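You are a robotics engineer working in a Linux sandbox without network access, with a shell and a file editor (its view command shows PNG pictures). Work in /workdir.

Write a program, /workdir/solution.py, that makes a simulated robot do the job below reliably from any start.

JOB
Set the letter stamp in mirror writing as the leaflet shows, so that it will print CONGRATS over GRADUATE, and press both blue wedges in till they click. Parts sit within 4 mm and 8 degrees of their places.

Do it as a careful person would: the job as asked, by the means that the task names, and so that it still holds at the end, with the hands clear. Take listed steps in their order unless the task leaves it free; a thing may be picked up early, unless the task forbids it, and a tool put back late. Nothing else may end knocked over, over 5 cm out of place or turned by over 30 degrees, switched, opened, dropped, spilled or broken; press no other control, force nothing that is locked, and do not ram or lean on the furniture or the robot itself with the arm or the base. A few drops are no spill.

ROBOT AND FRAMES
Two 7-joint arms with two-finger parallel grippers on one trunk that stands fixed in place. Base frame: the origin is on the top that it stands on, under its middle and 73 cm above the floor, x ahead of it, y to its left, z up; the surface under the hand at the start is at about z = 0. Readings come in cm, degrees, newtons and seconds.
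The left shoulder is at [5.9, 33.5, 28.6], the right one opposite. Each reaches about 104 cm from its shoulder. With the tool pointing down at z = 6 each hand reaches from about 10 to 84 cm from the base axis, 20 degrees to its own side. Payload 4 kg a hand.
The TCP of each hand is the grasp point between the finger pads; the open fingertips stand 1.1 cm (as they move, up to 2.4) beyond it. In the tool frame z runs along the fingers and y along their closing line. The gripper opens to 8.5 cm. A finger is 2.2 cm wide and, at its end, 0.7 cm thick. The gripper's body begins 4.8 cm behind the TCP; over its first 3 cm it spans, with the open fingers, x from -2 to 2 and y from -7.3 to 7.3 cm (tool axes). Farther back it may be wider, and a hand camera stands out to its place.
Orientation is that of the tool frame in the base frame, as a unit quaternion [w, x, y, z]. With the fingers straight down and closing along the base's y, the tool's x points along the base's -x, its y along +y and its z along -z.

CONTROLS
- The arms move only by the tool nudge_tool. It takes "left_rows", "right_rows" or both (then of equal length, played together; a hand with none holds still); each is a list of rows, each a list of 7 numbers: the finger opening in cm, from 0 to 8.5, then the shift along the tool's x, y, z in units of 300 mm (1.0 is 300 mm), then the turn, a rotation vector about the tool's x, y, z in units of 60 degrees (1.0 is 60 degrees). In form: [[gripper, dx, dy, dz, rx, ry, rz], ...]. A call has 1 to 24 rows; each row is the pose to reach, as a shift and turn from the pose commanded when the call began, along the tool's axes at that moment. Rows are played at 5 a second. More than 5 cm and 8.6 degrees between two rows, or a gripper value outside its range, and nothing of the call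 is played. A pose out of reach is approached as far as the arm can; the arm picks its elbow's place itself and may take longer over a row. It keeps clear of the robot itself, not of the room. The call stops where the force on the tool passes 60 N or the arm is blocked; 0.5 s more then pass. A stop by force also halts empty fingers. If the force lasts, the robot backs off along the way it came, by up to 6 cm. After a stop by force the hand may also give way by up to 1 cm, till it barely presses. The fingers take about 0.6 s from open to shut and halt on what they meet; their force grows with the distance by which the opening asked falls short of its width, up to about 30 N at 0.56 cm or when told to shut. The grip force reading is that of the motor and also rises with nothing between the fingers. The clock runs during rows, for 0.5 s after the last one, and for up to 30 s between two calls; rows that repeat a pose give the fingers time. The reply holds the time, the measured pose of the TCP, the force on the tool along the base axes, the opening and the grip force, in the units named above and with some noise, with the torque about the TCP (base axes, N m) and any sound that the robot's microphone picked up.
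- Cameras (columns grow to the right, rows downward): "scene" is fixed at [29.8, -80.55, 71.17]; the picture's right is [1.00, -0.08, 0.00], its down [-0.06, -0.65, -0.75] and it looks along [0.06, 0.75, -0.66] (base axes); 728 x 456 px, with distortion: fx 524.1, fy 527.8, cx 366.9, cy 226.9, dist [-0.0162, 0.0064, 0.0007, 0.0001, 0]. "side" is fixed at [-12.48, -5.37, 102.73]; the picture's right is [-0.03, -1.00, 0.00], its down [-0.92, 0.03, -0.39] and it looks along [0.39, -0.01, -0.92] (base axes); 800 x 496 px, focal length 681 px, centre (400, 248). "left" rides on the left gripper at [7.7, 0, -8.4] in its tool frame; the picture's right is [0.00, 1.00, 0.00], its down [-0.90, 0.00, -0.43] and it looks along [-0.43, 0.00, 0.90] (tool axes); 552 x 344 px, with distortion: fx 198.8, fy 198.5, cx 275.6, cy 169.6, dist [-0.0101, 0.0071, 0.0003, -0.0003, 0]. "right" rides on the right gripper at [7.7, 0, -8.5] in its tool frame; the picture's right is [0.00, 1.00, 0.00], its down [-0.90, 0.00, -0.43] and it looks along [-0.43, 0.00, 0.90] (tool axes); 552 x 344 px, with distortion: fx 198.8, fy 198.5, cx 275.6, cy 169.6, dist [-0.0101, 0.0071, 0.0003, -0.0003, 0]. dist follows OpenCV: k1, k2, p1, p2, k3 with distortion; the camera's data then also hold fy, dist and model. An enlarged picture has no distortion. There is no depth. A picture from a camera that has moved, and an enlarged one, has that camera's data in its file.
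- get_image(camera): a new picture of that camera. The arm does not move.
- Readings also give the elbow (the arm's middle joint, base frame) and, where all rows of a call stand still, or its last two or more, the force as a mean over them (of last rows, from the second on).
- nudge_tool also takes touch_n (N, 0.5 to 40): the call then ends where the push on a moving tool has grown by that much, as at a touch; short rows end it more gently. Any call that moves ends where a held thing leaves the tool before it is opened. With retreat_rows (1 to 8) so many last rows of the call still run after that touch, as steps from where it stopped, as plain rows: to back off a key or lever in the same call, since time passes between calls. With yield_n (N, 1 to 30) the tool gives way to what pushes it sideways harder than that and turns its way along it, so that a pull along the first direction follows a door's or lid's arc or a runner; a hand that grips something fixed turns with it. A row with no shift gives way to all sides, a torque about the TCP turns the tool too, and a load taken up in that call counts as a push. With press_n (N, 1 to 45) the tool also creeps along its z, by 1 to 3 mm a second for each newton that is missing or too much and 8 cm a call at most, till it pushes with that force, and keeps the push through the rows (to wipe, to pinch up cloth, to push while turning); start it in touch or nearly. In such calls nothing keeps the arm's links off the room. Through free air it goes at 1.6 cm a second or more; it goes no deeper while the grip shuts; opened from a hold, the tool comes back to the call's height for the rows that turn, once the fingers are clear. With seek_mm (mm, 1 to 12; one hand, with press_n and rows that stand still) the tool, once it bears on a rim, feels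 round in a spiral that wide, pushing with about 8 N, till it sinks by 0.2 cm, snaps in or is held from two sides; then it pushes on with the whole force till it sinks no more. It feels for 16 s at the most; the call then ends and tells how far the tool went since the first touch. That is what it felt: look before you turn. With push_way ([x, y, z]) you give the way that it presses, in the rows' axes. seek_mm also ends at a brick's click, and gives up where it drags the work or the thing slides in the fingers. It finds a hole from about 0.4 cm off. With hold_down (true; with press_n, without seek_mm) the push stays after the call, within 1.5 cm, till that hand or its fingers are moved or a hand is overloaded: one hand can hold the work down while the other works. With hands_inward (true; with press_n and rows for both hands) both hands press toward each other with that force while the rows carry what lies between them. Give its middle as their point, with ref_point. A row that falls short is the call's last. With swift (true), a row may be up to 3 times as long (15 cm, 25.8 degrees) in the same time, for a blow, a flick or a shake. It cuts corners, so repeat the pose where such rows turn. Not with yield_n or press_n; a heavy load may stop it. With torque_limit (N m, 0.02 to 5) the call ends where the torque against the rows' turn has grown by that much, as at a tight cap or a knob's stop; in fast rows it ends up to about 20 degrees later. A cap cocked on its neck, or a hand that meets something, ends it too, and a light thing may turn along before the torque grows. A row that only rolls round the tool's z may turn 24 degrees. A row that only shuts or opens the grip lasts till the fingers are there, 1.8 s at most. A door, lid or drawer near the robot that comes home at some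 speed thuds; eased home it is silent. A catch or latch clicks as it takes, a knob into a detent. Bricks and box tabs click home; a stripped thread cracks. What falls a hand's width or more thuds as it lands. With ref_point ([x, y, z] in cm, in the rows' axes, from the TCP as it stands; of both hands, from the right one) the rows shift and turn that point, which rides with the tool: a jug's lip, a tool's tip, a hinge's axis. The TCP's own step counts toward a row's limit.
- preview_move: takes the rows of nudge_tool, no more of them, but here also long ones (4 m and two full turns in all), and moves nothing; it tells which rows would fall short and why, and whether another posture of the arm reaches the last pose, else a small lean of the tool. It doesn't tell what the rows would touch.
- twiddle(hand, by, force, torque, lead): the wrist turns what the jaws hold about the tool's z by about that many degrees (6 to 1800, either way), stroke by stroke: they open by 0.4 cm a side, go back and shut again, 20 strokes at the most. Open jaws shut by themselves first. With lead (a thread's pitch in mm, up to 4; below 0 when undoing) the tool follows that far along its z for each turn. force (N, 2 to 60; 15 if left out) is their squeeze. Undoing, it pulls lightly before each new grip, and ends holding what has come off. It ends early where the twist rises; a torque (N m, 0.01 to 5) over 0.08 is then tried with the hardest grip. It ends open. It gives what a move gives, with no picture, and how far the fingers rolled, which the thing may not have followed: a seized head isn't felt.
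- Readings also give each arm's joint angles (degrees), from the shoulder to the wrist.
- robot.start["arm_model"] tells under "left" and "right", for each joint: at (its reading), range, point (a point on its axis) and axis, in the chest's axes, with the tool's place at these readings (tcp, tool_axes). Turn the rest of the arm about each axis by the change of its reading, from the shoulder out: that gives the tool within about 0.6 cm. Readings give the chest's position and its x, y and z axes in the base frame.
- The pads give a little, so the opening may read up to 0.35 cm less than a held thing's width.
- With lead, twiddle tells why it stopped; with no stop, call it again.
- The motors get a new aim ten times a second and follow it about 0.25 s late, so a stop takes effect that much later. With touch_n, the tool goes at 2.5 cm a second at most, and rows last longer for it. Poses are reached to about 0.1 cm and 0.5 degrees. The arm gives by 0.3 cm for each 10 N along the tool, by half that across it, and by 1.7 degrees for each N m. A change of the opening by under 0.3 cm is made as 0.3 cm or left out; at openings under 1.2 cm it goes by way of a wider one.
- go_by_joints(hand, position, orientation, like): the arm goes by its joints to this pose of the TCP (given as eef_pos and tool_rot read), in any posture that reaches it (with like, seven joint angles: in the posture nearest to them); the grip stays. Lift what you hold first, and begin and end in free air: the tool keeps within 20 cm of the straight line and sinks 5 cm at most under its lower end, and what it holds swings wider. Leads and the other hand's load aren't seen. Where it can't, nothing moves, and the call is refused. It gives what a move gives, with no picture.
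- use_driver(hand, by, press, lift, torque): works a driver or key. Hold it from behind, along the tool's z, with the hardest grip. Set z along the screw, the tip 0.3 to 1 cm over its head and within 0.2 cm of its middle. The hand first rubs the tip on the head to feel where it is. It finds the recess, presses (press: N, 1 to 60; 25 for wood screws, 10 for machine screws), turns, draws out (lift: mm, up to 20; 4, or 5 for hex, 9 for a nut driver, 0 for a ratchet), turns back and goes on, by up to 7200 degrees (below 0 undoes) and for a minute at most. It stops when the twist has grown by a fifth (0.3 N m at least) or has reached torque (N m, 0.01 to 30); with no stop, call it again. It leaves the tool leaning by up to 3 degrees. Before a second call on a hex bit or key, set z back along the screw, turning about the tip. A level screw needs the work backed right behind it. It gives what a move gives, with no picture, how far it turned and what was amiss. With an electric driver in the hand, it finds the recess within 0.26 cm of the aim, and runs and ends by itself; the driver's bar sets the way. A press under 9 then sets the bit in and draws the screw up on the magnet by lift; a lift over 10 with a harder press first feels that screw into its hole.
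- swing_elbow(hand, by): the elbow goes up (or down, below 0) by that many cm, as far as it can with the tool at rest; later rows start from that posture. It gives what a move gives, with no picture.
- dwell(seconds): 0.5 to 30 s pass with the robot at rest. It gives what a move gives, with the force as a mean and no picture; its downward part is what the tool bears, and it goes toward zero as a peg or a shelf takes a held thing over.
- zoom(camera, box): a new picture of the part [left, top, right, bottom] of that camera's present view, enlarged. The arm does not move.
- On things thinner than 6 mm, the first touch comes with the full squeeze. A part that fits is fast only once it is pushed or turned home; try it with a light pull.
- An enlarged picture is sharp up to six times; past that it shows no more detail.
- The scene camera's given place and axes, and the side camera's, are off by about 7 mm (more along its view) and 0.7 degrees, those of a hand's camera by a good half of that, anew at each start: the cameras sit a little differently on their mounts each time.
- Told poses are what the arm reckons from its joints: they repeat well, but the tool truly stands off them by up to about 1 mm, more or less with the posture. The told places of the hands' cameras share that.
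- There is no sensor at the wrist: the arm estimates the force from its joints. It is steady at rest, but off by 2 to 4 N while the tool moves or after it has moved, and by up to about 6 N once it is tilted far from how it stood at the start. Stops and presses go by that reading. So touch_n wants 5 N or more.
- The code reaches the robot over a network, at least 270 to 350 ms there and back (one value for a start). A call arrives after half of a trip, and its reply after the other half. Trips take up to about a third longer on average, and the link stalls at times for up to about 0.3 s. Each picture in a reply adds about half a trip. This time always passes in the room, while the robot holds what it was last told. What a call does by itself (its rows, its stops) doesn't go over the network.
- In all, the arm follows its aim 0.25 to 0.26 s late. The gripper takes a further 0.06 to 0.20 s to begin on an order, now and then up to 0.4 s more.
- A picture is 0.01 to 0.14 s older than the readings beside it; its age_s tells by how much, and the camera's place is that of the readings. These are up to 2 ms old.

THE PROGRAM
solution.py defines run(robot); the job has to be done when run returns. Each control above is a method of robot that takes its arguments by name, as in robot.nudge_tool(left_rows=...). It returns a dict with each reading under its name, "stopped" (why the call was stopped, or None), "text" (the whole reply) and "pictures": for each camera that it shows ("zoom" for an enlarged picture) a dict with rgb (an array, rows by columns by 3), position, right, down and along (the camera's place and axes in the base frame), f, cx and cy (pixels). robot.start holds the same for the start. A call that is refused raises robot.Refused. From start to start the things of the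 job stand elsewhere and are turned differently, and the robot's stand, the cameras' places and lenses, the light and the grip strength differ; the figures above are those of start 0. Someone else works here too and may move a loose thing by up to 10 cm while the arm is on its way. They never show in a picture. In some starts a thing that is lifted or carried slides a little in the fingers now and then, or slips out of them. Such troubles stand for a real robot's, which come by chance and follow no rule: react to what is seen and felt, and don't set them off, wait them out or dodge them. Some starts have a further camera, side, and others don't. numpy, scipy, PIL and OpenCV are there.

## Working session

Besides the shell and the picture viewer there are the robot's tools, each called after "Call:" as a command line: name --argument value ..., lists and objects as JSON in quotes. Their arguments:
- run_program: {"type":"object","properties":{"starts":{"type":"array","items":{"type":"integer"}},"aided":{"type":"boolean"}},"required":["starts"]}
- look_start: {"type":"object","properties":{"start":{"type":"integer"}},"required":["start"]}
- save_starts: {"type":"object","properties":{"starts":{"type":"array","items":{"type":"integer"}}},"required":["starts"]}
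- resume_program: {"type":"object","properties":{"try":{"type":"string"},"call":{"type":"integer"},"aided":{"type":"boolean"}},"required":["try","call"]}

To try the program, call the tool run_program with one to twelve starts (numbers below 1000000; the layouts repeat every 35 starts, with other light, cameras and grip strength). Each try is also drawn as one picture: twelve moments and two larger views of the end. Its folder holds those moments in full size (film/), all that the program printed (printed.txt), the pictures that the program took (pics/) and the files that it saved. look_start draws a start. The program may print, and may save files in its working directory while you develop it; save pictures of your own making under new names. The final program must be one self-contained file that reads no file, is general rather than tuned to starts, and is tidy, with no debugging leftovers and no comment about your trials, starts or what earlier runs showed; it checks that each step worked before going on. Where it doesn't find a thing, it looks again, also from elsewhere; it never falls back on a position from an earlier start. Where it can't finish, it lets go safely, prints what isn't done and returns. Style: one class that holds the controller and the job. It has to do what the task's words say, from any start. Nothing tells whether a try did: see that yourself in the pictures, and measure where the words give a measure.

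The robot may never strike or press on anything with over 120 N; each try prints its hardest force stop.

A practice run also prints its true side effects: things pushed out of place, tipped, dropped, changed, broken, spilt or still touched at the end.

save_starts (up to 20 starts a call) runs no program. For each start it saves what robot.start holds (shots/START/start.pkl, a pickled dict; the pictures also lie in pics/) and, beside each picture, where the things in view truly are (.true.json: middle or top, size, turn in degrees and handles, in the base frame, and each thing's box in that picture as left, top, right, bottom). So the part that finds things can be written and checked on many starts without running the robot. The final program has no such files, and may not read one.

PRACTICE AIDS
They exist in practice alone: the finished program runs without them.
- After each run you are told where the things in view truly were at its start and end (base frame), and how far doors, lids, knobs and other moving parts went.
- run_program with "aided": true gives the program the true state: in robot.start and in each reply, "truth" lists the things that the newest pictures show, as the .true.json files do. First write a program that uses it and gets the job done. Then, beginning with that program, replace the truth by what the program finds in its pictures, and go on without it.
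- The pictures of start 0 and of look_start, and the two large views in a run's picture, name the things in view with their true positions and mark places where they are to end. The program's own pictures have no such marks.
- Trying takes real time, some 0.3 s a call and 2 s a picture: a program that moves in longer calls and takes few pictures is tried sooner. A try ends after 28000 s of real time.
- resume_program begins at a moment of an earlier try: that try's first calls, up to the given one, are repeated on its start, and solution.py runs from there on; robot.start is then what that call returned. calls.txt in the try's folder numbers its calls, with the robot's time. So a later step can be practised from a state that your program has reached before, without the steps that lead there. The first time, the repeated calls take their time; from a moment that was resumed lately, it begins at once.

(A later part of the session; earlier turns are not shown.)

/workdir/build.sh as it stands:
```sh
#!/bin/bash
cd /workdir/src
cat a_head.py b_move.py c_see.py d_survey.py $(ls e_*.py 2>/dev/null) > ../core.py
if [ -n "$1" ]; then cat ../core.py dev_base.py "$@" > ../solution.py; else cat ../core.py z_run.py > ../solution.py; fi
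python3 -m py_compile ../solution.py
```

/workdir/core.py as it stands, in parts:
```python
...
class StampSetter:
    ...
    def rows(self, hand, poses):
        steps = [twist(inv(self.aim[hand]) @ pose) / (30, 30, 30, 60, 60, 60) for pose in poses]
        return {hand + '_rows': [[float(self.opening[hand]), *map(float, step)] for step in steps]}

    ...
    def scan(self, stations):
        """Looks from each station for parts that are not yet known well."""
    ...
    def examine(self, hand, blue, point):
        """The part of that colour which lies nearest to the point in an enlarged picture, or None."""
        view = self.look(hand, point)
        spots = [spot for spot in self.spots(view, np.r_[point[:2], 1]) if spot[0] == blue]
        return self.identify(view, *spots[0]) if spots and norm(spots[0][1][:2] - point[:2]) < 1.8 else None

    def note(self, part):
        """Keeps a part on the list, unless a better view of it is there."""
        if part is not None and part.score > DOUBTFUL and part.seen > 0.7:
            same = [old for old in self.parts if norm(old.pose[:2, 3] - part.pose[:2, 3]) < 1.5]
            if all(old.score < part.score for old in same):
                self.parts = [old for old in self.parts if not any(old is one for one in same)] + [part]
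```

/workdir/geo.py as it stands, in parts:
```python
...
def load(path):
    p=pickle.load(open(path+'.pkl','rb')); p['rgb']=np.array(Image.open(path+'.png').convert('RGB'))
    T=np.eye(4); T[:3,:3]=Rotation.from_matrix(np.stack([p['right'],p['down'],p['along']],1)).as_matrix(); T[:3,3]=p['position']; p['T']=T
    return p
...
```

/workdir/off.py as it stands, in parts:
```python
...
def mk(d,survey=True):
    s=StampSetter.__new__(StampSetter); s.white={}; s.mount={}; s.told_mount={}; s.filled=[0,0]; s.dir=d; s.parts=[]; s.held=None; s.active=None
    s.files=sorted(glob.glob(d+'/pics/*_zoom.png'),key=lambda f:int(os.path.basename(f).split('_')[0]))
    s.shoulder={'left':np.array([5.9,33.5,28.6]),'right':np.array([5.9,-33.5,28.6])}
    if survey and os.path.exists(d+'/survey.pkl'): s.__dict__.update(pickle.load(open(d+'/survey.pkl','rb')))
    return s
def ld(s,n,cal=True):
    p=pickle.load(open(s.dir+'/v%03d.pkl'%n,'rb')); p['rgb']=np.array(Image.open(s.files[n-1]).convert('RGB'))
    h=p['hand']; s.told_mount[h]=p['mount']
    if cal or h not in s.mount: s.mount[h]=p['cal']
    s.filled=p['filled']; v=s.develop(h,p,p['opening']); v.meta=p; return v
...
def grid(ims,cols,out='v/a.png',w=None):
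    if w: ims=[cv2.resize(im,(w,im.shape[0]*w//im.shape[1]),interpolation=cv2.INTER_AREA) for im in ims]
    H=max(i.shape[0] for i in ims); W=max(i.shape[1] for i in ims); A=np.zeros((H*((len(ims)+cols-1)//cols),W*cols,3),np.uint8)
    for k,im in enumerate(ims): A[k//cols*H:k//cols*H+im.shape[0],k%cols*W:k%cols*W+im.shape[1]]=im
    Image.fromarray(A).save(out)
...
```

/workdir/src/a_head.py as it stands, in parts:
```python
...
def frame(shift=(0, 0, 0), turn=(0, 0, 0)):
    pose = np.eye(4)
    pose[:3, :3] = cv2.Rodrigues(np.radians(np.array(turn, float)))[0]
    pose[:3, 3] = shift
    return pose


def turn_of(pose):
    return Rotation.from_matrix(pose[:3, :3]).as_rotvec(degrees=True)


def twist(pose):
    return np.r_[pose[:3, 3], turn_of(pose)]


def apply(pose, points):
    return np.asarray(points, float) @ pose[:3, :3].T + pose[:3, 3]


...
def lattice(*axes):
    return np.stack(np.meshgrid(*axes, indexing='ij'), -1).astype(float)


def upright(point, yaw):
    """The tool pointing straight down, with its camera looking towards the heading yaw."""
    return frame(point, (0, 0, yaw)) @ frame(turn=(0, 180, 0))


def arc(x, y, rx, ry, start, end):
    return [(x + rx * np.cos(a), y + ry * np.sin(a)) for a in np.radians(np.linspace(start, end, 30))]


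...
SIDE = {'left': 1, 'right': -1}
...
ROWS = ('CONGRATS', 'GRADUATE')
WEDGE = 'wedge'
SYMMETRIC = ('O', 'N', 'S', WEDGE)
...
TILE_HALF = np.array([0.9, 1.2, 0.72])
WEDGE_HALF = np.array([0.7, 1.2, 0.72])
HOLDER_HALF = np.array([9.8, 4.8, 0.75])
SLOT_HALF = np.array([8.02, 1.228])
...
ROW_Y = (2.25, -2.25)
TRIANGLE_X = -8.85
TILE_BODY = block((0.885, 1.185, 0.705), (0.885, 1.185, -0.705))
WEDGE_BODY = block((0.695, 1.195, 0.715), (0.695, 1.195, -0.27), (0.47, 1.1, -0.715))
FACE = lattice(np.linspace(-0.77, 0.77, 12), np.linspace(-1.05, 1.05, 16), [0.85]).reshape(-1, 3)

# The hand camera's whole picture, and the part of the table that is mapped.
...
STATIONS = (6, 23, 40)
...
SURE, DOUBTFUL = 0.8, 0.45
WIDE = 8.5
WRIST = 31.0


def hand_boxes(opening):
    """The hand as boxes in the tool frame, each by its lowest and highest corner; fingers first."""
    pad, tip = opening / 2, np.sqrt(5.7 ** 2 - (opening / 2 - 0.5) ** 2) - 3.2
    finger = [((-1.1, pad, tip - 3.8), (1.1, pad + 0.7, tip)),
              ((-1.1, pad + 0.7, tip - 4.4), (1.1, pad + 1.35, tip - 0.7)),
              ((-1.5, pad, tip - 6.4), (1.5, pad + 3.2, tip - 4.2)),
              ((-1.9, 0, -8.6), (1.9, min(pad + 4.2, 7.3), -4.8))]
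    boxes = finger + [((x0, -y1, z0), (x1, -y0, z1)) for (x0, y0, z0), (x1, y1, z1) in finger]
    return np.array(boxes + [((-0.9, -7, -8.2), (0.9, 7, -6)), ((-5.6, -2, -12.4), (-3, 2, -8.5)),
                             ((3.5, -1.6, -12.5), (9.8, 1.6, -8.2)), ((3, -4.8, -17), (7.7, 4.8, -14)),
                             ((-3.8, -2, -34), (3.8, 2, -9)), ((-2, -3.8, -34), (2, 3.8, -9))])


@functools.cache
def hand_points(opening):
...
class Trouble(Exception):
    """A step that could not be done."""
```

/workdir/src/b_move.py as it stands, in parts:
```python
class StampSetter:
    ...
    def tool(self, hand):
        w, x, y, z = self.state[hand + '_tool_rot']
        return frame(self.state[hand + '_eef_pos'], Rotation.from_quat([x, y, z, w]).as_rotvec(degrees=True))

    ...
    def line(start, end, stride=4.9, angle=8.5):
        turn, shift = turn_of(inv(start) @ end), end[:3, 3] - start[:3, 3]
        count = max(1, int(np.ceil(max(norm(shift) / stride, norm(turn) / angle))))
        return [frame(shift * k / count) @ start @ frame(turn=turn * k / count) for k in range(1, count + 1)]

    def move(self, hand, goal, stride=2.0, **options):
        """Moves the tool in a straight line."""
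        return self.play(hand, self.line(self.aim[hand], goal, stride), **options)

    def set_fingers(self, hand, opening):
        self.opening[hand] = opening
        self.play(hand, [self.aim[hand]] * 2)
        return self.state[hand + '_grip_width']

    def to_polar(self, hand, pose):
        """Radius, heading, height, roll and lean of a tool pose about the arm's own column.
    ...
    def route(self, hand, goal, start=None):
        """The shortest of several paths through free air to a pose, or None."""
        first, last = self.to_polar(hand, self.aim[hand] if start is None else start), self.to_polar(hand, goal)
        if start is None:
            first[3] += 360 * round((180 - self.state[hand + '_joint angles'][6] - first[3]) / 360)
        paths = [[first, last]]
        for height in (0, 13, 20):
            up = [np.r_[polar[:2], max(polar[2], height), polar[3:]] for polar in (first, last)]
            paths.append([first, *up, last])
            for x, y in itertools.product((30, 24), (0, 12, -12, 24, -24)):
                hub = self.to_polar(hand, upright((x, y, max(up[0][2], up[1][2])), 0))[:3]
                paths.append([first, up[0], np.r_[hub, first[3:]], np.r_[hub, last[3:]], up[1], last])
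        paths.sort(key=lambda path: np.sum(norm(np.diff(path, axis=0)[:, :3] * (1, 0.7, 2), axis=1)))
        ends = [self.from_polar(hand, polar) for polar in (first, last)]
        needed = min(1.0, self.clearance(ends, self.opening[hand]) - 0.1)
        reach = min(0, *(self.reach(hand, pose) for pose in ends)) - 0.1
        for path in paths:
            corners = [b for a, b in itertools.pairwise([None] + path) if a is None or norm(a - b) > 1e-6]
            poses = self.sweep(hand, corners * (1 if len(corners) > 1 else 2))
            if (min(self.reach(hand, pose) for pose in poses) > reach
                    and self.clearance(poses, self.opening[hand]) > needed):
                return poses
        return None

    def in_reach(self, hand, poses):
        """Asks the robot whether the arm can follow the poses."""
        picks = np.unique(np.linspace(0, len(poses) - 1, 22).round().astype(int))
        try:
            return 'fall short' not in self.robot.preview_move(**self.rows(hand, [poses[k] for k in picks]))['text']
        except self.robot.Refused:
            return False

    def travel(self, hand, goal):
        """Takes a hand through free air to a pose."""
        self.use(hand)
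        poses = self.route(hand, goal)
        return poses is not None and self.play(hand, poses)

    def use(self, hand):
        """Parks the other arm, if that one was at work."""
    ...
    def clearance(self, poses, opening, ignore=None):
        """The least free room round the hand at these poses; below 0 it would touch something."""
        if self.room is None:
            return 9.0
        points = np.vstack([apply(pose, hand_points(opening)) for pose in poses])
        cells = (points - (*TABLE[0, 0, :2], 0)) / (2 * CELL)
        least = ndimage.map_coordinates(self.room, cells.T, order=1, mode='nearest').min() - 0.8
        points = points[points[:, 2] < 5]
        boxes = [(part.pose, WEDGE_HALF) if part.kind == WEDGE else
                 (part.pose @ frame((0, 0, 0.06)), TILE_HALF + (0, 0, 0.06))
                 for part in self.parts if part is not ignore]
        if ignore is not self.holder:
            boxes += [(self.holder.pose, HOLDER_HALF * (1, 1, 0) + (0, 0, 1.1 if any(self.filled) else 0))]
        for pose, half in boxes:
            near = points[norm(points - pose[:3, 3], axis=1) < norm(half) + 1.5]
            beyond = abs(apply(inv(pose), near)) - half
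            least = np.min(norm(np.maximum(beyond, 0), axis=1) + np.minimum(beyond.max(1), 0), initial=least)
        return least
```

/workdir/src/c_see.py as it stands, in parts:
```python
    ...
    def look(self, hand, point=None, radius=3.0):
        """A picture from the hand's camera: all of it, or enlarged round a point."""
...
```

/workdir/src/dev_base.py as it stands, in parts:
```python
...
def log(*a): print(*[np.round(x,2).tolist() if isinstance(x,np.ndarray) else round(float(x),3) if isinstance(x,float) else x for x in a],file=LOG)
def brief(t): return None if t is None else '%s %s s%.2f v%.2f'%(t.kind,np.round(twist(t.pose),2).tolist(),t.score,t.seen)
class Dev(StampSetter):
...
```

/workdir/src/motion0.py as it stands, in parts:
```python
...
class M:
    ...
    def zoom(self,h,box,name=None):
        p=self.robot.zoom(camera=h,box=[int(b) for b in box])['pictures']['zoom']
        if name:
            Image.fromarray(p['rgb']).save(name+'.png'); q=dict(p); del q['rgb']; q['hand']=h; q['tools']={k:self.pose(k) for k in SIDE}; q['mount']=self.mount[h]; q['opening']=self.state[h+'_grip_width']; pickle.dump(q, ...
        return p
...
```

View /workdir/v/a.png

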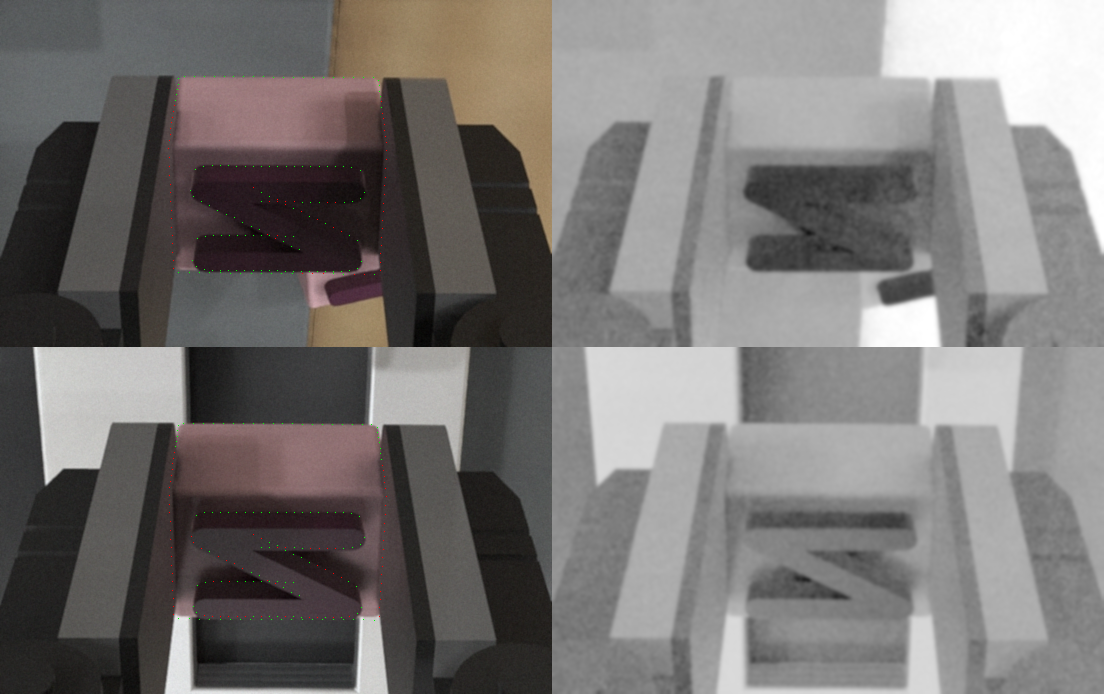

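```bash
cd /workdir; cat > src/e_job.py <<'E'
    # ------------------------------------------------------------------ planning

    def place(self, row, index):
        """The pose of a row's tile, counted from the first letter; the wedge comes after the last."""
        x = SLOT_HALF[0] - TILE_HALF[0] - index * PITCH if index < len(ROWS[row]) else WEDGE_X
        return self.holder.pose @ frame((x, ROW_Y[row], TILE_HALF[2] - SLOT_DEPTH))

    @staticmethod
    def grip(kind, yaw, lean, shift, height):
        """The tool's pose in a part's frame, with the pads' lowest corner so high above the part's foot."""
        tip = (shift, 0, height - TILE_HALF[2] + 1.1 * abs(np.sin(np.radians(lean))))
        return frame(turn=(0, 0, yaw)) @ upright(tip, 0) @ frame(turn=(0, lean, 0)) @ frame((0, 0, -TIP))

    @staticmethod
    def hover(pose):
        """The pose from which the tool looks at a part before it goes in."""
        return pose @ frame((0, 0, HOVER / pose[2, 2]))

    def effort(self, hand, poses, opening, ignore):
        """How awkward a set of tool poses is; infinite if they can't be had."""
        reach = min(self.reach(hand, pose) for pose in poses)
        roll = abs(self.to_polar(hand, poses[0])[3] - 180)
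        if reach < 0 or roll > 172:
            return np.inf
        room = self.clearance(poses, opening, ignore)
        if room < 0.02:
            return np.inf
        return 3 * max(0.4 - room, 0) + 0.1 * max(4 - reach, 0) + 0.03 * max(roll - 140, 0) + roll / 1000

    def pick_effort(self, hand, part, pose, opening):
        hover = self.hover(pose)
        return (self.effort(hand, [*self.line(hover, pose, 1.0)[::-1], hover, raised(pose, LIFT)], opening, part)
                + 0.3 * (hand != self.active))

    def direct_plans(self, part, target):
        """Ways to take a part straight to its place, the easiest first."""
        plans = []
        turns = (0, 180) if part.kind in SYMMETRIC else (0,)
        for hand, yaw, lean in itertools.product(SIDE, (0, 180), (0, 12, -12, 24, -24)):
            shift = half_size(part.kind)[0] - 1.2 - abs(lean) / 100
            grip = self.grip(part.kind, yaw, lean, -shift if yaw else shift, GRIP_HEIGHT - abs(lean) / 200)
            setting = self.effort(hand, [target @ grip, self.hover(target @ grip)], 3.0, self.holder)
            for turn, spare in itertools.product(turns, SPARE) if setting < np.inf else ():
                pose = part.pose @ frame(turn=(0, 0, turn))
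                opening = 2 * TILE_HALF[1] + spare
                cost = setting + self.pick_effort(hand, part, pose @ grip, opening) + abs(lean) / 24 + SPARE[0] - spare
                plans.append(SimpleNamespace(cost=cost, hand=hand, part=part, pose=pose, grip=grip, opening=opening,
                                             width=2 * TILE_HALF[1], goal=target))
        return sorted((plan for plan in plans if plan.cost < np.inf), key=lambda plan: plan.cost)

    def relay_plans(self, part, target):
        """Ways to put a part down where it can be taken to its place from, the easiest first."""
        plans = []
        leans = (0, 15, -15, 30, -30, 45, -45, 55, -55)
        for hand, yaw, lean, shift, spare in itertools.product(SIDE, range(0, 360, 90), leans, (0, 0.5, -0.5), SPARE):
            width = 2 * half_size(part.kind)[0 if yaw % 180 else 1]
            grip = self.grip(part.kind, yaw, lean, shift - lean / 90, 0.65 - abs(lean) / 250)
            cost = (self.pick_effort(hand, part, part.pose @ grip, width + spare)
                    + abs(lean) / 40 + abs(shift) + SPARE[0] - spare)
            plans.append(SimpleNamespace(cost=cost, hand=hand, part=part, pose=part.pose, grip=grip,
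                                         opening=width + spare, width=width))
        for plan in sorted((plan for plan in plans if plan.cost < np.inf), key=lambda plan: plan.cost)[:30]:
            plan.goal = self.free_spot(plan, target)
            if plan.goal is not None:
                yield plan

    def free_spot(self, plan, target):
        """A pose on the open table for the part of a plan, from which it can go straight to the target."""
        spots = lattice(np.arange(22, 40, 3), np.arange(-27, 28, 3), [1.1]).reshape(-1, 3)
        beyond = np.maximum(abs(apply(inv(self.holder.pose), spots)[:, :2]) - HOLDER_HALF[:2], 0)
        free = np.min([norm(beyond, axis=1) + 1] + [norm(spots - part.pose[:3, 3], axis=1) for part in self.parts], 0)
        order = np.argsort(norm(spots - (31, plan.pose[1, 3] / 2, 0), axis=1) / 10 - np.minimum(free, 7))
        parts = self.parts
        self.parts = [part for part in parts if part is not plan.part]
        try:
            for spot in spots[order[:8]]:
                options = []
                for yaw in range(0, 360, 45):
                    part = SimpleNamespace(kind=plan.part.kind, pose=frame(spot, (0, 0, yaw)))
                    cost = self.pick_effort(plan.hand, part, part.pose @ plan.grip, plan.opening)
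                    onward = self.direct_plans(part, target) if cost < np.inf else []
                    if onward:
                        options.append((cost + onward[0].cost, part.pose))
                if options:
                    return min(options, key=lambda option: option[0])[1]
            return None
        finally:
            self.parts = parts

    def feasible(self, plan):
        """Whether there is a free path for a plan that the robot says it can follow."""
        hand, start, end = plan.hand, plan.pose @ plan.grip, plan.goal @ plan.grip
        self.use(hand)
        self.opening[hand] = plan.opening
        there = self.route(hand, self.hover(start))
        onward = self.route(hand, raised(end, LIFT), raised(start, LIFT))
        return (there is not None and onward is not None and self.in_reach(hand, there, [start])
                and self.in_reach(hand, there[-1:], [start], onward, [end]))

    def choose(self, kind, target):
        """The next thing to carry so that a part of this kind gets to the target."""
        wanted = [part for part in self.parts if part.kind == kind]
        direct = sorted((plan for part in wanted for plan in self.direct_plans(part, target)), key=lambda plan: plan.cost)
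        near = [other for part in wanted for other in self.parts if 0 < norm(other.pose[:3, 3] - part.pose[:3, 3]) < 5]
        relays = (itertools.islice(self.relay_plans(part, target), 10) for part in wanted + near)
        for plan in itertools.chain(direct[:8], itertools.chain.from_iterable(relays)):
            if self.feasible(plan):
                return plan
        raise Trouble(f'no way was found to grip {name(kind)}')

    # ------------------------------------------------------------------ handling parts

    def forget(self, part):
        self.parts = [other for other in self.parts if other is not part]

    def pick(self, plan):
        """Looks at the plan's part once more, grips it and lifts it; tells whether it is in the hand."""
        hand, kind = plan.hand, plan.part.kind
        self.opening[hand] = plan.opening
        if not self.travel(hand, self.hover(plan.pose @ plan.grip)):
            return False
        part = self.examine(hand, kind == WEDGE, plan.pose[:3, 3])
        self.forget(plan.part)
        if part is None or part.score < DOUBTFUL:
            return False
        turns = (0, 180) if kind in SYMMETRIC else (0,)
        pose = min((part.pose @ frame(turn=(0, 0, turn)) for turn in turns),
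                   key=lambda pose: norm(turn_of(inv(plan.pose) @ pose)))
        change = twist(inv(plan.pose) @ pose)
        if part.kind != kind or norm(change[:3]) > 0.6 or norm(change[3:]) > 10:
            self.note(part)
            return False
        goal = pose @ plan.grip
        if (self.move(hand, goal @ frame((0, 0, -2)))
                and self.move(hand, goal, 0.5, touch_n=GENTLE)):
            grip = inv(pose) @ self.tool(hand)
            if abs(self.set_fingers(hand, 0.0) - plan.width + 0.1) < 0.3:
                grip[:3, 3] -= plan.grip[:3, 1] * (plan.grip[:3, 1] @ grip[:3, 3])
                grip[:3, :3] = plan.grip[:3, :3]
                self.held = SimpleNamespace(hand=hand, kind=kind, grip=grip, width=plan.width)
                return self.move(hand, raised(goal, LIFT)) and self.holding()
        self.let_go(hand, plan.opening)
        return False

    def holding(self):
        return abs(self.state[self.held.hand + '_grip_width'] - self.held.width + 0.1) < 0.3

    def let_go(self, hand, opening):
        """Opens the fingers and draws them back."""
        self.held = None
        self.set_fingers(hand, opening)
        self.move(hand, self.hover(self.aim[hand]))

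    def check_grip(self):
        """Measures how the part sits between the fingers."""
        held = self.held
        view = self.look(held.hand, (self.tool(held.hand) @ inv(held.grip))[:3, 3], 1.8)
        pose = view.tool @ inv(held.grip)
        part = self.fit(view, held.kind, pose, (0.02, 0.1, 0.02, 1, 3, 1), (0.15, 0.1, 0.06, 0.04))
        held.grip = inv(part.pose) @ view.tool

    def check_holder(self, hand):
        """Measures the holder's pose anew; tells whether it is still about where it was."""
        view = self.look(hand)
        holder = self.fit(view, 'holder', self.holder.pose, (1, 1, 0.1, 0.3, 0.3, 3), (0.4, 0.2, 0.1, 0.06))
        if holder.score > 0.8:
            self.holder = holder
            return True
        return False

    def settle(self, hand, goal):
        """Moves to a pose and takes out the sideways error that the joints' friction leaves."""
        bias = np.eye(4)
        for _ in range(4):
            self.move(hand, goal @ bias)
            error = twist(inv(goal) @ self.tool(hand))
            if abs(error[1]) < 0.05 and abs(error[0]) < 0.1:
                break
            bias = bias @ frame(-0.7 * error[:3])
        return bias

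    def insert(self, row, index):
        """Lowers the held part into its slot and slides it up to its neighbour."""
        hand, wedge = self.held.hand, self.held.kind == WEDGE
        for _ in range(4):
            self.check_grip()
            if not self.check_holder(hand):
                return False
            target, grip = self.place(row, index), self.held.grip
            entry = target @ frame((0 if wedge else -LEAD, 0, SLOT_DEPTH))
            self.move(hand, entry @ frame((0, 0, 1.2)) @ grip)
            bias = self.settle(hand, entry @ frame((0, 0, 0.3)) @ grip)
            self.move(hand, entry @ frame((0, 0, -0.35)) @ grip @ bias, 0.25)
            reached = twist(inv(entry) @ self.tool(hand) @ inv(grip))
            if reached[2] < -0.18:
                self.move(hand, target @ frame((0, reached[1], 0.05)) @ grip, 0.2)
                return True
            self.move(hand, raised(target @ grip, LIFT))
        return False

    def is_set(self, hand, kind, row, index):
        """Whether a picture shows this part down in its place."""
        target = self.place(row, index)
        view = self.look(hand, target[:3, 3], 2.5)
        part = self.fit(view, kind, target, (0.5, 0.2, 0.2, 5, 5, 5))
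        error = twist(inv(target) @ part.pose)
        return part.score > DOUBTFUL and all(abs(error) < (0.3, 0.2, 0.3, 5, 6, 5))

    def press_wedge(self, row):
        pass

    # ------------------------------------------------------------------ the job

    def fill(self, row, kind):
        """Gets one part into the next free place of a row."""
        index = self.filled[row]
        for _ in range(12):
            if not any(part.kind == kind for part in self.parts):
                self.scan([(hand, 33, y * side) for hand, side in SIDE.items() for y in STATIONS])
            target = self.place(row, index)
            plan = self.choose(kind, target)
            if not self.pick(plan):
                continue
            hand = plan.hand
            if not self.travel(hand, raised(plan.goal @ self.held.grip, LIFT)):
                raise Trouble('carry')
            if plan.goal is not target:
                self.move(hand, raised(plan.goal @ self.held.grip, 0.6))
                self.move(hand, raised(plan.goal @ self.held.grip, -0.5), 0.3, touch_n=6)
                part = SimpleNamespace(kind=plan.part.kind, pose=self.tool(hand) @ inv(self.held.grip), score=SURE)
                self.let_go(hand, plan.opening)
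                self.parts.append(part)
            elif self.insert(row, index):
                self.let_go(hand, 3.0)
                if self.is_set(hand, kind, row, index):
                    self.filled[row] += 1
                    return
                raise Trouble('not set')
            else:
                raise Trouble('insert')
        raise Trouble(f'{name(kind)} could not be set')

    def run(self):
        self.survey()
        for row, word in enumerate(ROWS):
            for kind in (*word, WEDGE):
                self.fill(row, kind)
            self.press_wedge(row)
        self.use(None)
E
python3 - <<'E'
s=open('/workdir/src/a_head.py').read()
s=s.replace("""def arc(""",'''def raised(pose, height):
    return frame((0, 0, height)) @ pose


def arc(''')
s=s.replace("TRIANGLE_X = -8.85\n","TRIANGLE_X = -8.85\nSLOT_DEPTH = 0.58\nPITCH = 1.805\nWEDGE_X = -7.22\n")
s=s.replace("""WRIST = 31.0
""","""WRIST = 31.0
TIP = 2.4
SPARE = (0.9, 0.5)
GRIP_HEIGHT = 0.85
HOVER = 4.5
LIFT = 3.0
LEAD = 0.25
GENTLE = 10


def half_size(kind):
    return WEDGE_HALF if kind == WEDGE else TILE_HALF


def name(kind):
    return 'a wedge' if kind == WEDGE else f'the letter {kind}'
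""")
open('/workdir/src/a_head.py','w').write(s)
s=open('/workdir/src/b_move.py').read()
old=s[s.index("    def in_reach"):s.index("        try:\n            return 'fall short'")]
s=s.replace(old,'''    def in_reach(self, hand, *stretches):
        """Asks the robot whether the arm can follow these stretches of poses."""
        poses = [part[k] for part in stretches for k in range(len(part) - 1, -1, -(len(part) // 18 + 1))[::-1]]
''').replace("[poses[k] for k in picks]","poses")
s=s.replace("""        if ignore is not self.holder:
            boxes += [(self.holder.pose, HOLDER_HALF * (1, 1, 0) + (0, 0, 1.1 if any(self.filled) else 0))]
""","""        if ignore is not self.holder:
            boxes.append((self.holder.pose @ frame((0, 0, -HOLDER_HALF[2])), HOLDER_HALF))
            boxes += [(self.place(row, index) @ frame((0, 0, 0.06)), TILE_HALF + (0, 0, 0.06))
                      for row, count in enumerate(self.filled) for index in range(count)]
""")
s=s.replace("self.clearance(ends, self.opening[hand])","self.clearance(ends, opening)").replace("self.clearance(poses, self.opening[hand])","self.clearance(poses, opening)")
s=s.replace("""        ends = [self.from_polar""","""        opening = self.held.width if self.held else self.opening[hand]
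        ends = [self.from_polar""")
open('/workdir/src/b_move.py','w').write(s)
E
cat >> src/dev_base.py <<'E'
    def snap(self):
        k=self.robot.start.get('clock'); d={k:v for k,v in self.__dict__.items() if k not in('robot','state','room')}; d['room']=self.room.astype(np.float16)
        return d
    def survey(self):
        super().survey(); pickle.dump(self.snap(),open('survey.pkl','wb')); log('SURVEY',''.join(sorted(p.kind[0] for p in self.parts)),min(p.score for p in self.parts))
    def fill(self,row,kind):
        log('FILL',row,kind,'t',self.state['clock']); t=time.time(); super().fill(row,kind); log('DONE',kind,time.time()-t)
    def choose(self,kind,target):
        t=time.time(); p=super().choose(kind,target); log('PLAN','direct' if p.goal is target else 'RELAY',p.hand,brief(p.part) if hasattr(p.part,'seen') else p.part.kind,'cost',p.cost,'grip',twist(p.grip@DOWN_),'open',p.opening,'%.1fs'%(time.time()-t)); return p
    def feasible(self,p):
        ok=super().feasible(p)
        if not ok: log('INFEASIBLE',p.hand,p.cost,twist(p.grip@DOWN_))
        return ok
    def in_reach(self,hand,*a):
        r=self.robot; outer=self
        class W:
            Refused=r.Refused
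            def preview_move(s,**k):
                try: o=r.preview_move(**k)
                except r.Refused as e: log('REFUSED',str(e)[:200]); raise
                if 'fall short' in o['text']: log('PREVIEW',o['text'][:400].replace('\n',' / '))
                return o
        self.robot=W()
        try: return super().in_reach(hand,*a)
        finally: self.robot=r
    def check_grip(self):
        g=self.held.grip; r=super().check_grip(); log('grip',twist(g@inv(self.held.grip)),self.last.score,r); return r
    def fit(self,*a,**k):
        self.last=super().fit(*a,**k); return self.last
    def check_holder(self,hand):
        H=self.holder.pose; ok=super().check_holder(hand); log('holder',ok,twist(inv(H)@self.last.pose),self.last.score,self.last.seen); return ok
    def is_set(self,hand,kind,row,index):
        ok=super().is_set(hand,kind,row,index); log('is_set',ok,kind,twist(inv(self.place(row,index))@self.last.pose),self.last.score); return ok
DOWN_=frame(turn=(0,180,0))
E
cat > src/dev_wedge.py <<'E'
class D2(Dev):
    def press_wedge(self,row):
        h=self.active; T=self.place(row,8); self.set_fingers(h,0.0)
        g=frame((0,0,.72+TIP))@upright((0,0,0),0); g=min((g,frame(turn=(0,0,180))@g),key=lambda g:norm(turn_of(inv(self.aim[h])@T@g)))
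        self.move(h,T@frame((0,0,1.0))@g)
        for z in np.arange(.6,-1.5,-.15):
            self.move(h,T@frame((0,0,z))@g); log('PRESS',z,twist(inv(T)@self.tool(h)@inv(g)),self.state[h+'_wrist_force'],self.state['text'][-200:] if 'lick' in self.state['text'] else '')
            if self.state[h+'_wrist_force'][2]>42: break
        log(self.state['text']); log(list(self.state))
        self.let_go(h,3.0); self.is_set(h,WEDGE,row,8)
def run(robot):
    d=D2(robot)
    try: d.run()
    except Trouble as e: print('TROUBLE',e)
E
./build.sh dev_wedge.py
```

```text
(no output)
```

Call:
run_program --starts '[0]'

```text
start 0: the program ran to its end; ended at 379 s after 263 calls; force stops 0; side effects: none; picture: runs/011_start0/film.png
truly, at the start (base frame, cm): stamp holder middle [34.7, 3.5, 1.2], turned -90.0 degrees; letter c tile middle [43.2, 20.7, 1.1], turned 89.0 degrees; letter o tile middle [43.1, 5.1, 1.2], turned -153.0 degrees; letter n tile middle [21.6, 12.2, 1.3], turned 92.0 degrees; letter g tile middle [38.2, -11.5, 1.3], turned -88.0 degrees; letter r tile middle [43.0, -27.8, 1.2], turned -69.0 degrees; letter a tile middle [26.9, -9.9, 1.3], turned -73.0 degrees; letter t tile middle [24.1, -22.9, 1.3], turned 24.0 degrees; letter s tile middle [21.8, -14.2, 1.3], turned -130.0 degrees; letter g tile middle [46.3, -19.2, 0.9], turned 31.0 degrees; letter r tile middle [25.8, -28.2, 1.3], turned 151.0 degrees; letter a tile middle [23.2, -3.1, 1.3], turned 160.0 degrees; letter d tile middle [26.3, 9.8, 1.3], turned 146.0 degrees; letter u tile middle [19.9, 15.8, 1.1], turned -83.0 degrees; letter a tile middle [23.4, 2.4, 1.3], turned 45.0 degrees; letter t tile middle [33.3, 30.8, 1.3], turned 47.0 degrees
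truly, at the end (base frame, cm): stamp holder middle [34.7, 3.5, 1.2], turned -90.0 degrees; letter c tile middle [37.0, -3.7, 2.2], turned -90.0 degrees; letter o tile middle [36.9, -1.9, 2.2], turned 90.0 degrees; letter n tile middle [36.9, -0.1, 2.2], turned 90.0 degrees; letter g tile middle [37.0, 1.7, 2.2], turned -90.0 degrees; letter r tile middle [36.9, 3.5, 2.2], turned -90.0 degrees; letter a tile middle [36.9, 5.3, 2.2], turned -90.0 degrees; letter t tile middle [36.9, 7.1, 2.2], turned -90.0 degrees; letter s tile middle [37.0, 8.9, 2.2], turned -90.0 degrees; letter g tile middle [46.3, -19.2, 0.9], turned 31.0 degrees; letter r tile middle [33.1, -25.3, 1.3], turned 151.0 degrees; letter a tile middle [23.2, -3.1, 1.3], turned 160.0 degrees; letter d tile middle [26.3, 9.8, 1.3], turned 146.0 degrees; letter u tile middle [19.9, 15.8, 1.1], turned -83.0 degrees; letter a tile middle [23.4, 2.4, 1.3], turned 45.0 degrees; letter t tile middle [33.3, 30.8, 1.3], turned 47.0 degrees
TROUBLE not set
```

```bash
cd /workdir; d=$(ls -d runs/* | tail -1); sed -n '/^SURVEY/,$p' $d/log.txt | grep -v '^view' | grep -v '^play [a-z]* [0-9]* True' | grep -v '^FILL\|^identify' | cut -c1-170 | head -120
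```

```text
SURVEY AAACDEGGGNORRSTTTUww 0.456
PLAN direct left C [43.08, 20.77, 0.68, 14.21, 14.76, 88.82] s0.92 v1.00 cost 0.211 grip [-0.3, 0.0, 2.53, 0.0, -0.0, 0.0] open 3.3 1.2s
grip [-0.01, 0.01, -0.02, -0.39, -0.63, 0.21] 0.619 None
holder True [-0.02, 0.04, -0.01, -0.05, -0.02, 0.07] 0.931 0.667
is_set True C [0.02, 0.03, -0.1, -0.1, 0.45, -0.29] 0.821
DONE C 29.903
PLAN direct left O [43.04, 5.11, 0.91, 3.51, 16.52, 25.79] s0.90 v1.00 cost 0.105 grip [-0.3, 0.0, 2.53, 0.0, -0.0, 180.0] open 3.3 1.4s
grip [0.05, -0.02, -0.03, -0.37, 0.42, 0.01] 0.832 None
holder True [-0.0, -0.09, -0.05, -0.07, -0.23, -0.01] 0.958 0.497
is_set True O [0.2, 0.03, 0.28, -0.27, -2.39, -0.28] 0.83
DONE O 31.994
PLAN direct right N [21.45, 12.24, 0.73, -0.59, -0.34, 91.92] s0.91 v1.00 cost 0.363 grip [-0.3, 0.0, 2.53, 0.0, -0.0, 0.0] open 3.3 6.7s
grip [-0.13, -0.07, -0.06, 0.38, -1.18, 0.07] 0.374 None
holder True [-0.0, 0.1, 0.16, 0.07, 0.05, 0.01] 1.0 0.766
is_set True N [-0.07, -0.03, 0.03, -0.58, -0.21, 0.57] 0.807
DONE N 39.78
PLAN direct right G [38.17, -11.6, 0.94, -1.04, 0.62, -87.59] s0.90 v1.00 cost 0.099 grip [-0.3, 0.0, 2.53, 0.0, -0.0, 0.0] open 3.3 1.7s
grip [-0.08, -0.07, -0.03, 0.64, -1.15, 0.02] 0.389 None
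holder True [0.04, 0.0, 0.02, 0.07, 0.07, -0.02] 1.0 0.788
is_set True G [-0.08, -0.0, -0.01, -1.82, -0.23, -0.72] 0.852
DONE G 30.257
PLAN direct left R [25.69, -28.47, 0.83, 0.84, -1.38, 151.19] s0.81 v1.00 cost 0.477 grip [-0.3, 0.0, 2.53, 0.0, -0.0, 0.0] open 3.3 5.3s
PLAN direct left R [43.05, -27.94, 0.75, -9.7, 15.79, -68.28] s0.92 v1.00 cost 1.478 grip [-1.52, 0.0, 2.65, -37.42, 0.0, 176.07] open 3.3 1.0s
grip [-0.02, 0.01, -0.02, 0.17, 5.67, 0.98] 0.8 None
holder True [0.02, -0.13, -0.15, 0.05, -0.19, 0.03] 0.983 0.616
is_set True R [-0.11, -0.02, 0.07, -0.28, -0.64, -0.23] 0.936
DONE R 48.545
PLAN direct left A [26.83, -9.99, 0.94, 0.81, -0.16, -72.48] s0.96 v1.00 cost 0.056 grip [-0.3, 0.0, 2.53, 0.0, -0.0, 180.0] open 3.3 1.8s
grip [0.03, -0.01, -0.01, 0.27, 0.16, -0.45] 0.833 None
holder True [-0.02, 0.03, 0.03, 0.09, 0.1, -0.04] 0.953 0.66
is_set True A [0.23, 0.0, 0.29, -1.02, -2.75, 0.7] 0.828
DONE A 27.671
PLAN direct left T [24.01, -23.1, 0.89, -0.09, 0.27, 24.2] s0.90 v1.00 cost 0.147 grip [-0.3, 0.0, 2.53, 0.0, -0.0, 180.0] open 3.3 1.6s
grip [0.05, -0.01, -0.04, 0.1, 0.3, -0.05] 0.864 None
holder True [0.03, 0.0, 0.0, 0.09, 0.08, -0.01] 0.949 0.662
is_set True T [0.12, -0.02, 0.19, 0.3, -3.25, 0.12] 0.844
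DONE T 26.789
PLAN direct left S [21.72, -14.25, 1.05, 1.12, 1.21, 49.52] s0.93 v1.00 cost 0.111 grip [-0.3, 0.0, 2.53, 0.0, -0.0, 180.0] open 3.3 1.2s
grip [0.01, -0.01, 0.0, 0.13, 0.53, 0.07] 0.781 None
holder True [-0.02, -0.0, 0.01, 0.05, 0.04, -0.01] 0.911 0.674
is_set True S [0.12, 0.01, 0.12, -1.3, -2.64, -0.24] 0.802
DONE S 28.63
PLAN direct left wedge [14.82, -21.32, 0.68, 6.67, -4.34, 162.04] s0.88 v1.00 cost 0.117 grip [-0.5, 0.0, 2.53, 0.0, -0.0, 180.0] open 3.3 1.5s
grip [0.02, -0.01, -0.01, 0.02, 0.13, 0.01] 0.908 None
holder True [0.04, 0.01, 0.0, -0.08, 0.12, -0.04] 0.953 0.64
is_set False wedge [-0.2, -0.04, 0.02, -4.11, 7.65, -0.65] 0.727
```

```bash
cd /workdir; tail -14 runs/011_start0/log.txt | cut -c1-200; grep '^cal' runs/011_start0/log.txt; cat > t.py <<'E'
from off import *
s=mk('runs/011_start0'); N=len(s.files); print(N)
ims=[ld(s,n).meta['rgb'] for n in (N-3,N-2,N-1,N,N-4,N-26)]
grid(ims,3)
E
python3 t.py; tail -3 runs/011_start0/calls.txt
```

```text
grip [0.02, -0.01, -0.01, 0.02, 0.13, 0.01] 0.908 None
view 85 left f 199.3
holder True [0.04, 0.01, 0.0, -0.08, 0.12, -0.04] 0.953 0.64
play left 1 True t 369.4 at [36.81, 11.09, 6.16] err [0.03, 0.04, 0.07, 0.0, -0.05, -0.22] F [0.8, -1.3, 1.1] w 2.4 None 
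play left 1 True t 370.4 at [36.8, 11.12, 5.31] err [-0.0, 0.06, 0.02, 0.0, -0.05, -0.22] F [1.7, -1.0, 0.0] w 2.4 None 
play left 1 True t 371.4 at [36.93, 11.1, 5.28] err [0.02, -0.04, 0.07, 0.0, -0.05, -0.22] F [-0.8, -1.2, 1.3] w 2.4 None 
play left 1 True t 372.4 at [36.8, 11.13, 5.41] err [0.0, 0.04, -0.03, 0.0, -0.05, -0.22] F [0.2, -1.0, 0.4] w 2.4 None 
play left 1 True t 373.4 at [36.89, 11.12, 5.32] err [0.0, -0.01, 0.01, 0.0, -0.05, -0.22] F [0.9, -1.4, -1.7] w 2.4 None 
play left 3 True t 374.8 at [36.9, 11.12, 4.61] err [0.0, -0.02, 0.07, 0.0, -0.05, -0.22] F [1.7, -0.9, -0.3] w 2.4 None 
play left 1 True t 375.7 at [36.88, 11.12, 4.53] err [-0.0, 0.02, -0.03, 0.0, -0.05, -0.22] F [0.4, -0.9, 0.7] w 2.4 None 
play left 2 True t 377.1 at [36.89, 11.12, 4.53] err [-0.0, 0.01, -0.03, 0.0, -0.05, -0.22] F [0.5, -1.0, 0.7] w 2.99 None 
play left 3 True t 378.5 at [36.89, 11.16, 9.02] err [-0.04, 0.0, -0.02, 0.0, -0.05, -0.22] F [1.2, -1.4, -0.7] w 2.99 None 
view 86 left f 1191.9
is_set False wedge [-0.2, -0.04, 0.02, -4.11, 7.65, -0.65] 0.727
cal right [0.11, 0.27, -0.44, -0.03, -0.07, -0.0] holder [34.65, 3.42, 1.89, 0.13, 0.05, -89.96] s1.00 v0.97
cal left [0.04, 0.05, -0.44, 0.15, 0.31, -0.65] holder [34.63, 3.45, 1.78, 0.02, 0.07, -90.02] s1.00 v0.96
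86
261 377.1 s nudge_tool
262 378.5 s nudge_tool
263 378.8 s zoom
```

View /workdir/v/a.png

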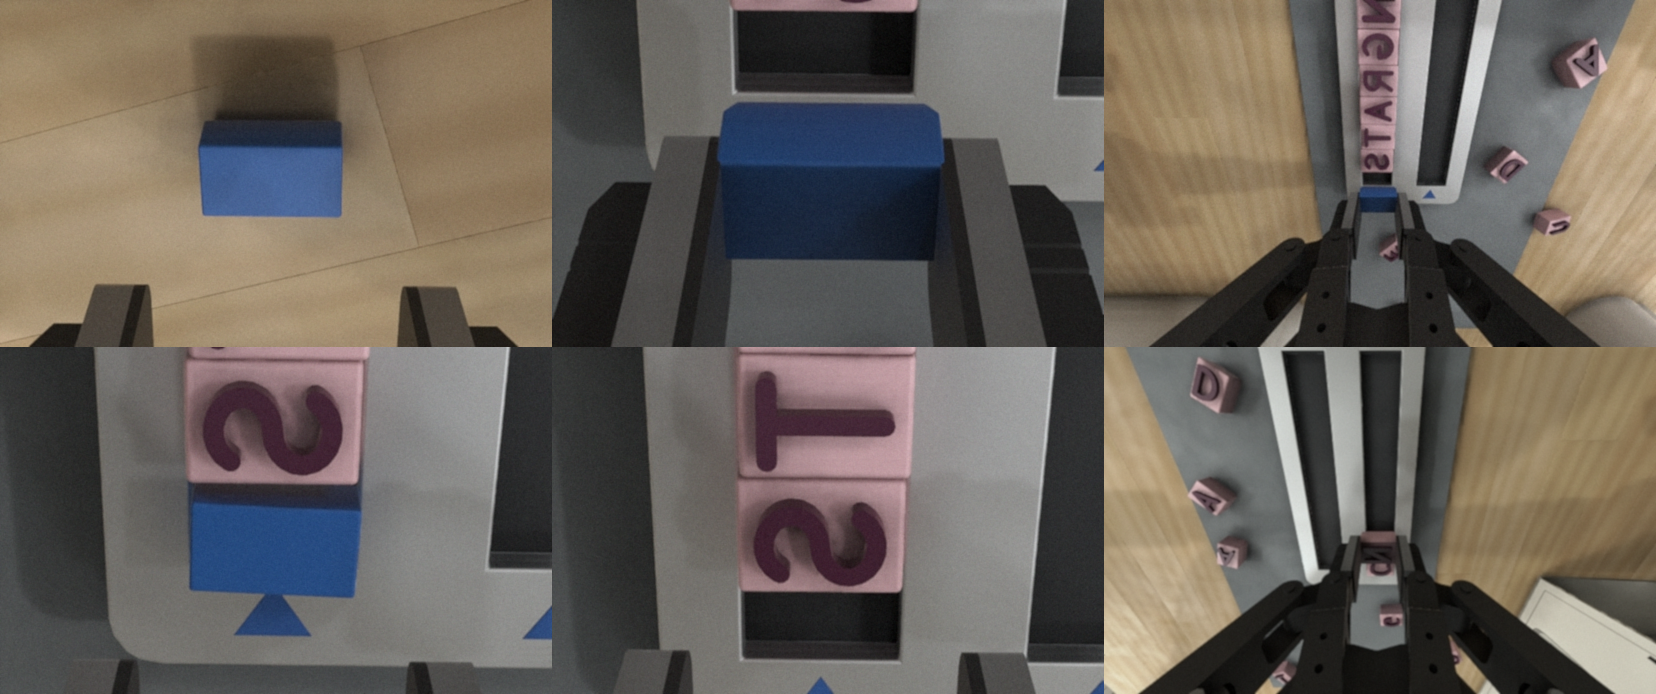

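```bash
cd /workdir; cat > src/dev_wedge.py <<'E'
def run(robot):
    d=Dev.__new__(Dev); R='/workdir/runs/011_start0/'
    d.__dict__.update(pickle.load(open(R+'survey.pkl','rb'))); d.room=d.room.astype(float)
    d.robot=robot; d.state=dict(robot.start); print(list(d.state)); d.aim={h:d.tool(h) for h in SIDE}; d.opening={'left':3.0,'right':8.5}; d.filled=[8,0]; d.active='left'
    d.holder.pose=pickle.load(open(R+'v086.pkl','rb'))['holder']; self=d; row=0
    h=self.active; T=self.place(row,8); self.set_fingers(h,0.0)
    g=frame((0,0,.72+TIP))@upright((0,0,0),0); g=min((g,frame(turn=(0,0,180))@g),key=lambda g:norm(turn_of(inv(self.aim[h])@T@g)))
    g=frame((-.5,0,0))@g
    self.move(h,T@frame((0,0,1.0))@g)
    for z in np.arange(.45,-1.7,-.15):
        self.move(h,T@frame((0,0,z))@g); print('PRESS %.2f'%z,np.round(twist(inv(T)@self.tool(h)@inv(g)),2),self.state[h+'_wrist_force'],'CLICK' if 'lick' in self.state['text'] else '')
        if 'lick' in self.state['text']: print(self.state['text']); print(list(self.state))
        if self.state[h+'_wrist_force'][2]>42: break
    self.move(h,T@frame((0,0,5.0))@g)
    d.white=d.white; p=robot.zoom(camera='left',box=[230,150,322,208])
E
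./build.sh dev_wedge.py
```

```text
(no output)
```

Call:
resume_program --try "011_start0" --call 263

```text
start 0: the program ran to its end; ended at 395 s after 15 calls; force stops 0; side effects: none; picture: runs/012_start0/film.png
truly, at the start (base frame, cm): stamp holder middle [34.7, 3.5, 1.2], turned -90.0 degrees; letter c tile middle [43.2, 20.7, 1.1], turned 89.0 degrees; letter o tile middle [43.1, 5.1, 1.2], turned -153.0 degrees; letter n tile middle [21.6, 12.2, 1.3], turned 92.0 degrees; letter g tile middle [38.2, -11.5, 1.3], turned -88.0 degrees; letter r tile middle [43.0, -27.8, 1.2], turned -69.0 degrees; letter a tile middle [26.9, -9.9, 1.3], turned -73.0 degrees; letter t tile middle [24.1, -22.9, 1.3], turned 24.0 degrees; letter s tile middle [21.8, -14.2, 1.3], turned -130.0 degrees; letter g tile middle [46.3, -19.2, 0.9], turned 31.0 degrees; letter r tile middle [25.8, -28.2, 1.3], turned 151.0 degrees; letter a tile middle [23.2, -3.1, 1.3], turned 160.0 degrees; letter d tile middle [26.3, 9.8, 1.3], turned 146.0 degrees; letter u tile middle [19.9, 15.8, 1.1], turned -83.0 degrees; letter a tile middle [23.4, 2.4, 1.3], turned 45.0 degrees; letter t tile middle [33.3, 30.8, 1.3], turned 47.0 degrees
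truly, at the end (base frame, cm): stamp holder middle [34.7, 3.5, 1.2], turned -90.0 degrees; letter c tile middle [37.0, -3.7, 2.2], turned -90.0 degrees; letter o tile middle [36.9, -1.9, 2.2], turned 90.0 degrees; letter n tile middle [37.0, -0.1, 2.2], turned 90.0 degrees; letter g tile middle [37.0, 1.7, 2.2], turned -90.0 degrees; letter r tile middle [36.9, 3.5, 2.2], turned -90.0 degrees; letter a tile middle [36.9, 5.3, 2.2], turned -90.0 degrees; letter t tile middle [36.9, 7.1, 2.2], turned -90.0 degrees; letter s tile middle [37.0, 8.9, 2.2], turned -90.0 degrees; letter g tile middle [46.3, -19.2, 0.9], turned 31.0 degrees; letter r tile middle [33.1, -25.3, 1.3], turned 151.0 degrees; letter a tile middle [23.2, -3.1, 1.3], turned 160.0 degrees; letter d tile middle [26.3, 9.8, 1.3], turned 146.0 degrees; letter u tile middle [19.9, 15.8, 1.1], turned -83.0 degrees; letter a tile middle [23.4, 2.4, 1.3], turned 45.0 degrees; letter t tile middle [33.3, 30.8, 1.3], turned 47.0 degrees
['stopped', 'text', 'clock', 'left_eef_pos', 'left_tool_rot', 'left_wrist_force', 'left_wrist_torque', 'left_grip_width', 'left_grip_force', 'left_joint angles', 'left_elbow', 'right_eef_pos', 'right_tool_rot', 'right_wrist_force', 'right_wrist_torque', 'right_grip_width', 'right_grip_force', 'right_joint angles', 'right_elbow', 'chest position', 'chest axes', '6.00 times; it has an f, cx and cy of its own', 'pictures', 'arm_model']
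PRESS 0.45 [ 0.04  0.03  0.46 -0.02 -0.07 -0.28] [-0.3, 0.0, 1.9] 
PRESS 0.30 [ 0.02  0.01  0.33 -0.02 -0.07 -0.28] [-0.8, -0.7, -1.2] 
PRESS 0.15 [ 0.04  0.02  0.15 -0.02 -0.07 -0.28] [-0.7, -0.7, 0.6] 
PRESS 0.00 [ 0.06  0.05  0.14  0.06 -0.15 -0.27] [0.1, -0.8, 3.0] 
PRESS -0.15 [ 0.08  0.07  0.12  0.14 -0.23 -0.27] [-0.8, -0.3, 8.4] 
PRESS -0.30 [ 0.09  0.07  0.1   0.22 -0.15 -0.27] [-0.1, -0.2, 10.3] 
PRESS -0.45 [ 0.11  0.07  0.09  0.22 -0.32 -0.27] [-0.6, -1.0, 12.3] 
PRESS -0.60 [ 0.09  0.07 -0.    0.22 -0.15 -0.11] [-0.7, -1.5, 16.2] 
PRESS -0.75 [ 0.1   0.08 -0.01  0.14 -0.07 -0.11] [-2.3, 0.4, 19.1] 
PRESS -0.90 [ 0.1   0.07 -0.01  0.06 -0.15 -0.27] [-3.5, -0.5, 23.5] 
PRESS -1.05 [ 0.11  0.09 -0.04  0.47 -0.07 -0.11] [-6.4, 0.3, 46.0]
```

```bash
cd /workdir; python3 - <<'E'
s=open('src/dev_wedge.py').read()
s=s.replace("print(list(d.state)); ","")
a=s.index("    for z in"); b=s.index("    self.move(h,T@frame((0,0,5.0))")
s=s[:a]+"""    self.move(h,T@frame((0,0,.3))@g); base=self.state['text']; print(base[:330])
    for F in (8,12,16,20,26,32,40):
        r=robot.nudge_tool(**self.rows(h,[self.aim[h]]*6),press_n=F); self.state.update(r)
        print(F,np.round(twist(inv(T)@self.tool(h)@inv(g)),2),r[h+'_wrist_force'],r['stopped'],[l for l in r['text'].split('\\n') if not l.startswith(('left_','right_','chest','clock'))],[k for k in r if not k.startswith(('left_','right_','chest'))][3:])
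    self.aim[h]=self.tool(h)
"""+s[b:]
open('src/dev_wedge.py','w').write(s)
E
./build.sh dev_wedge.py
```

```text
(no output)
```

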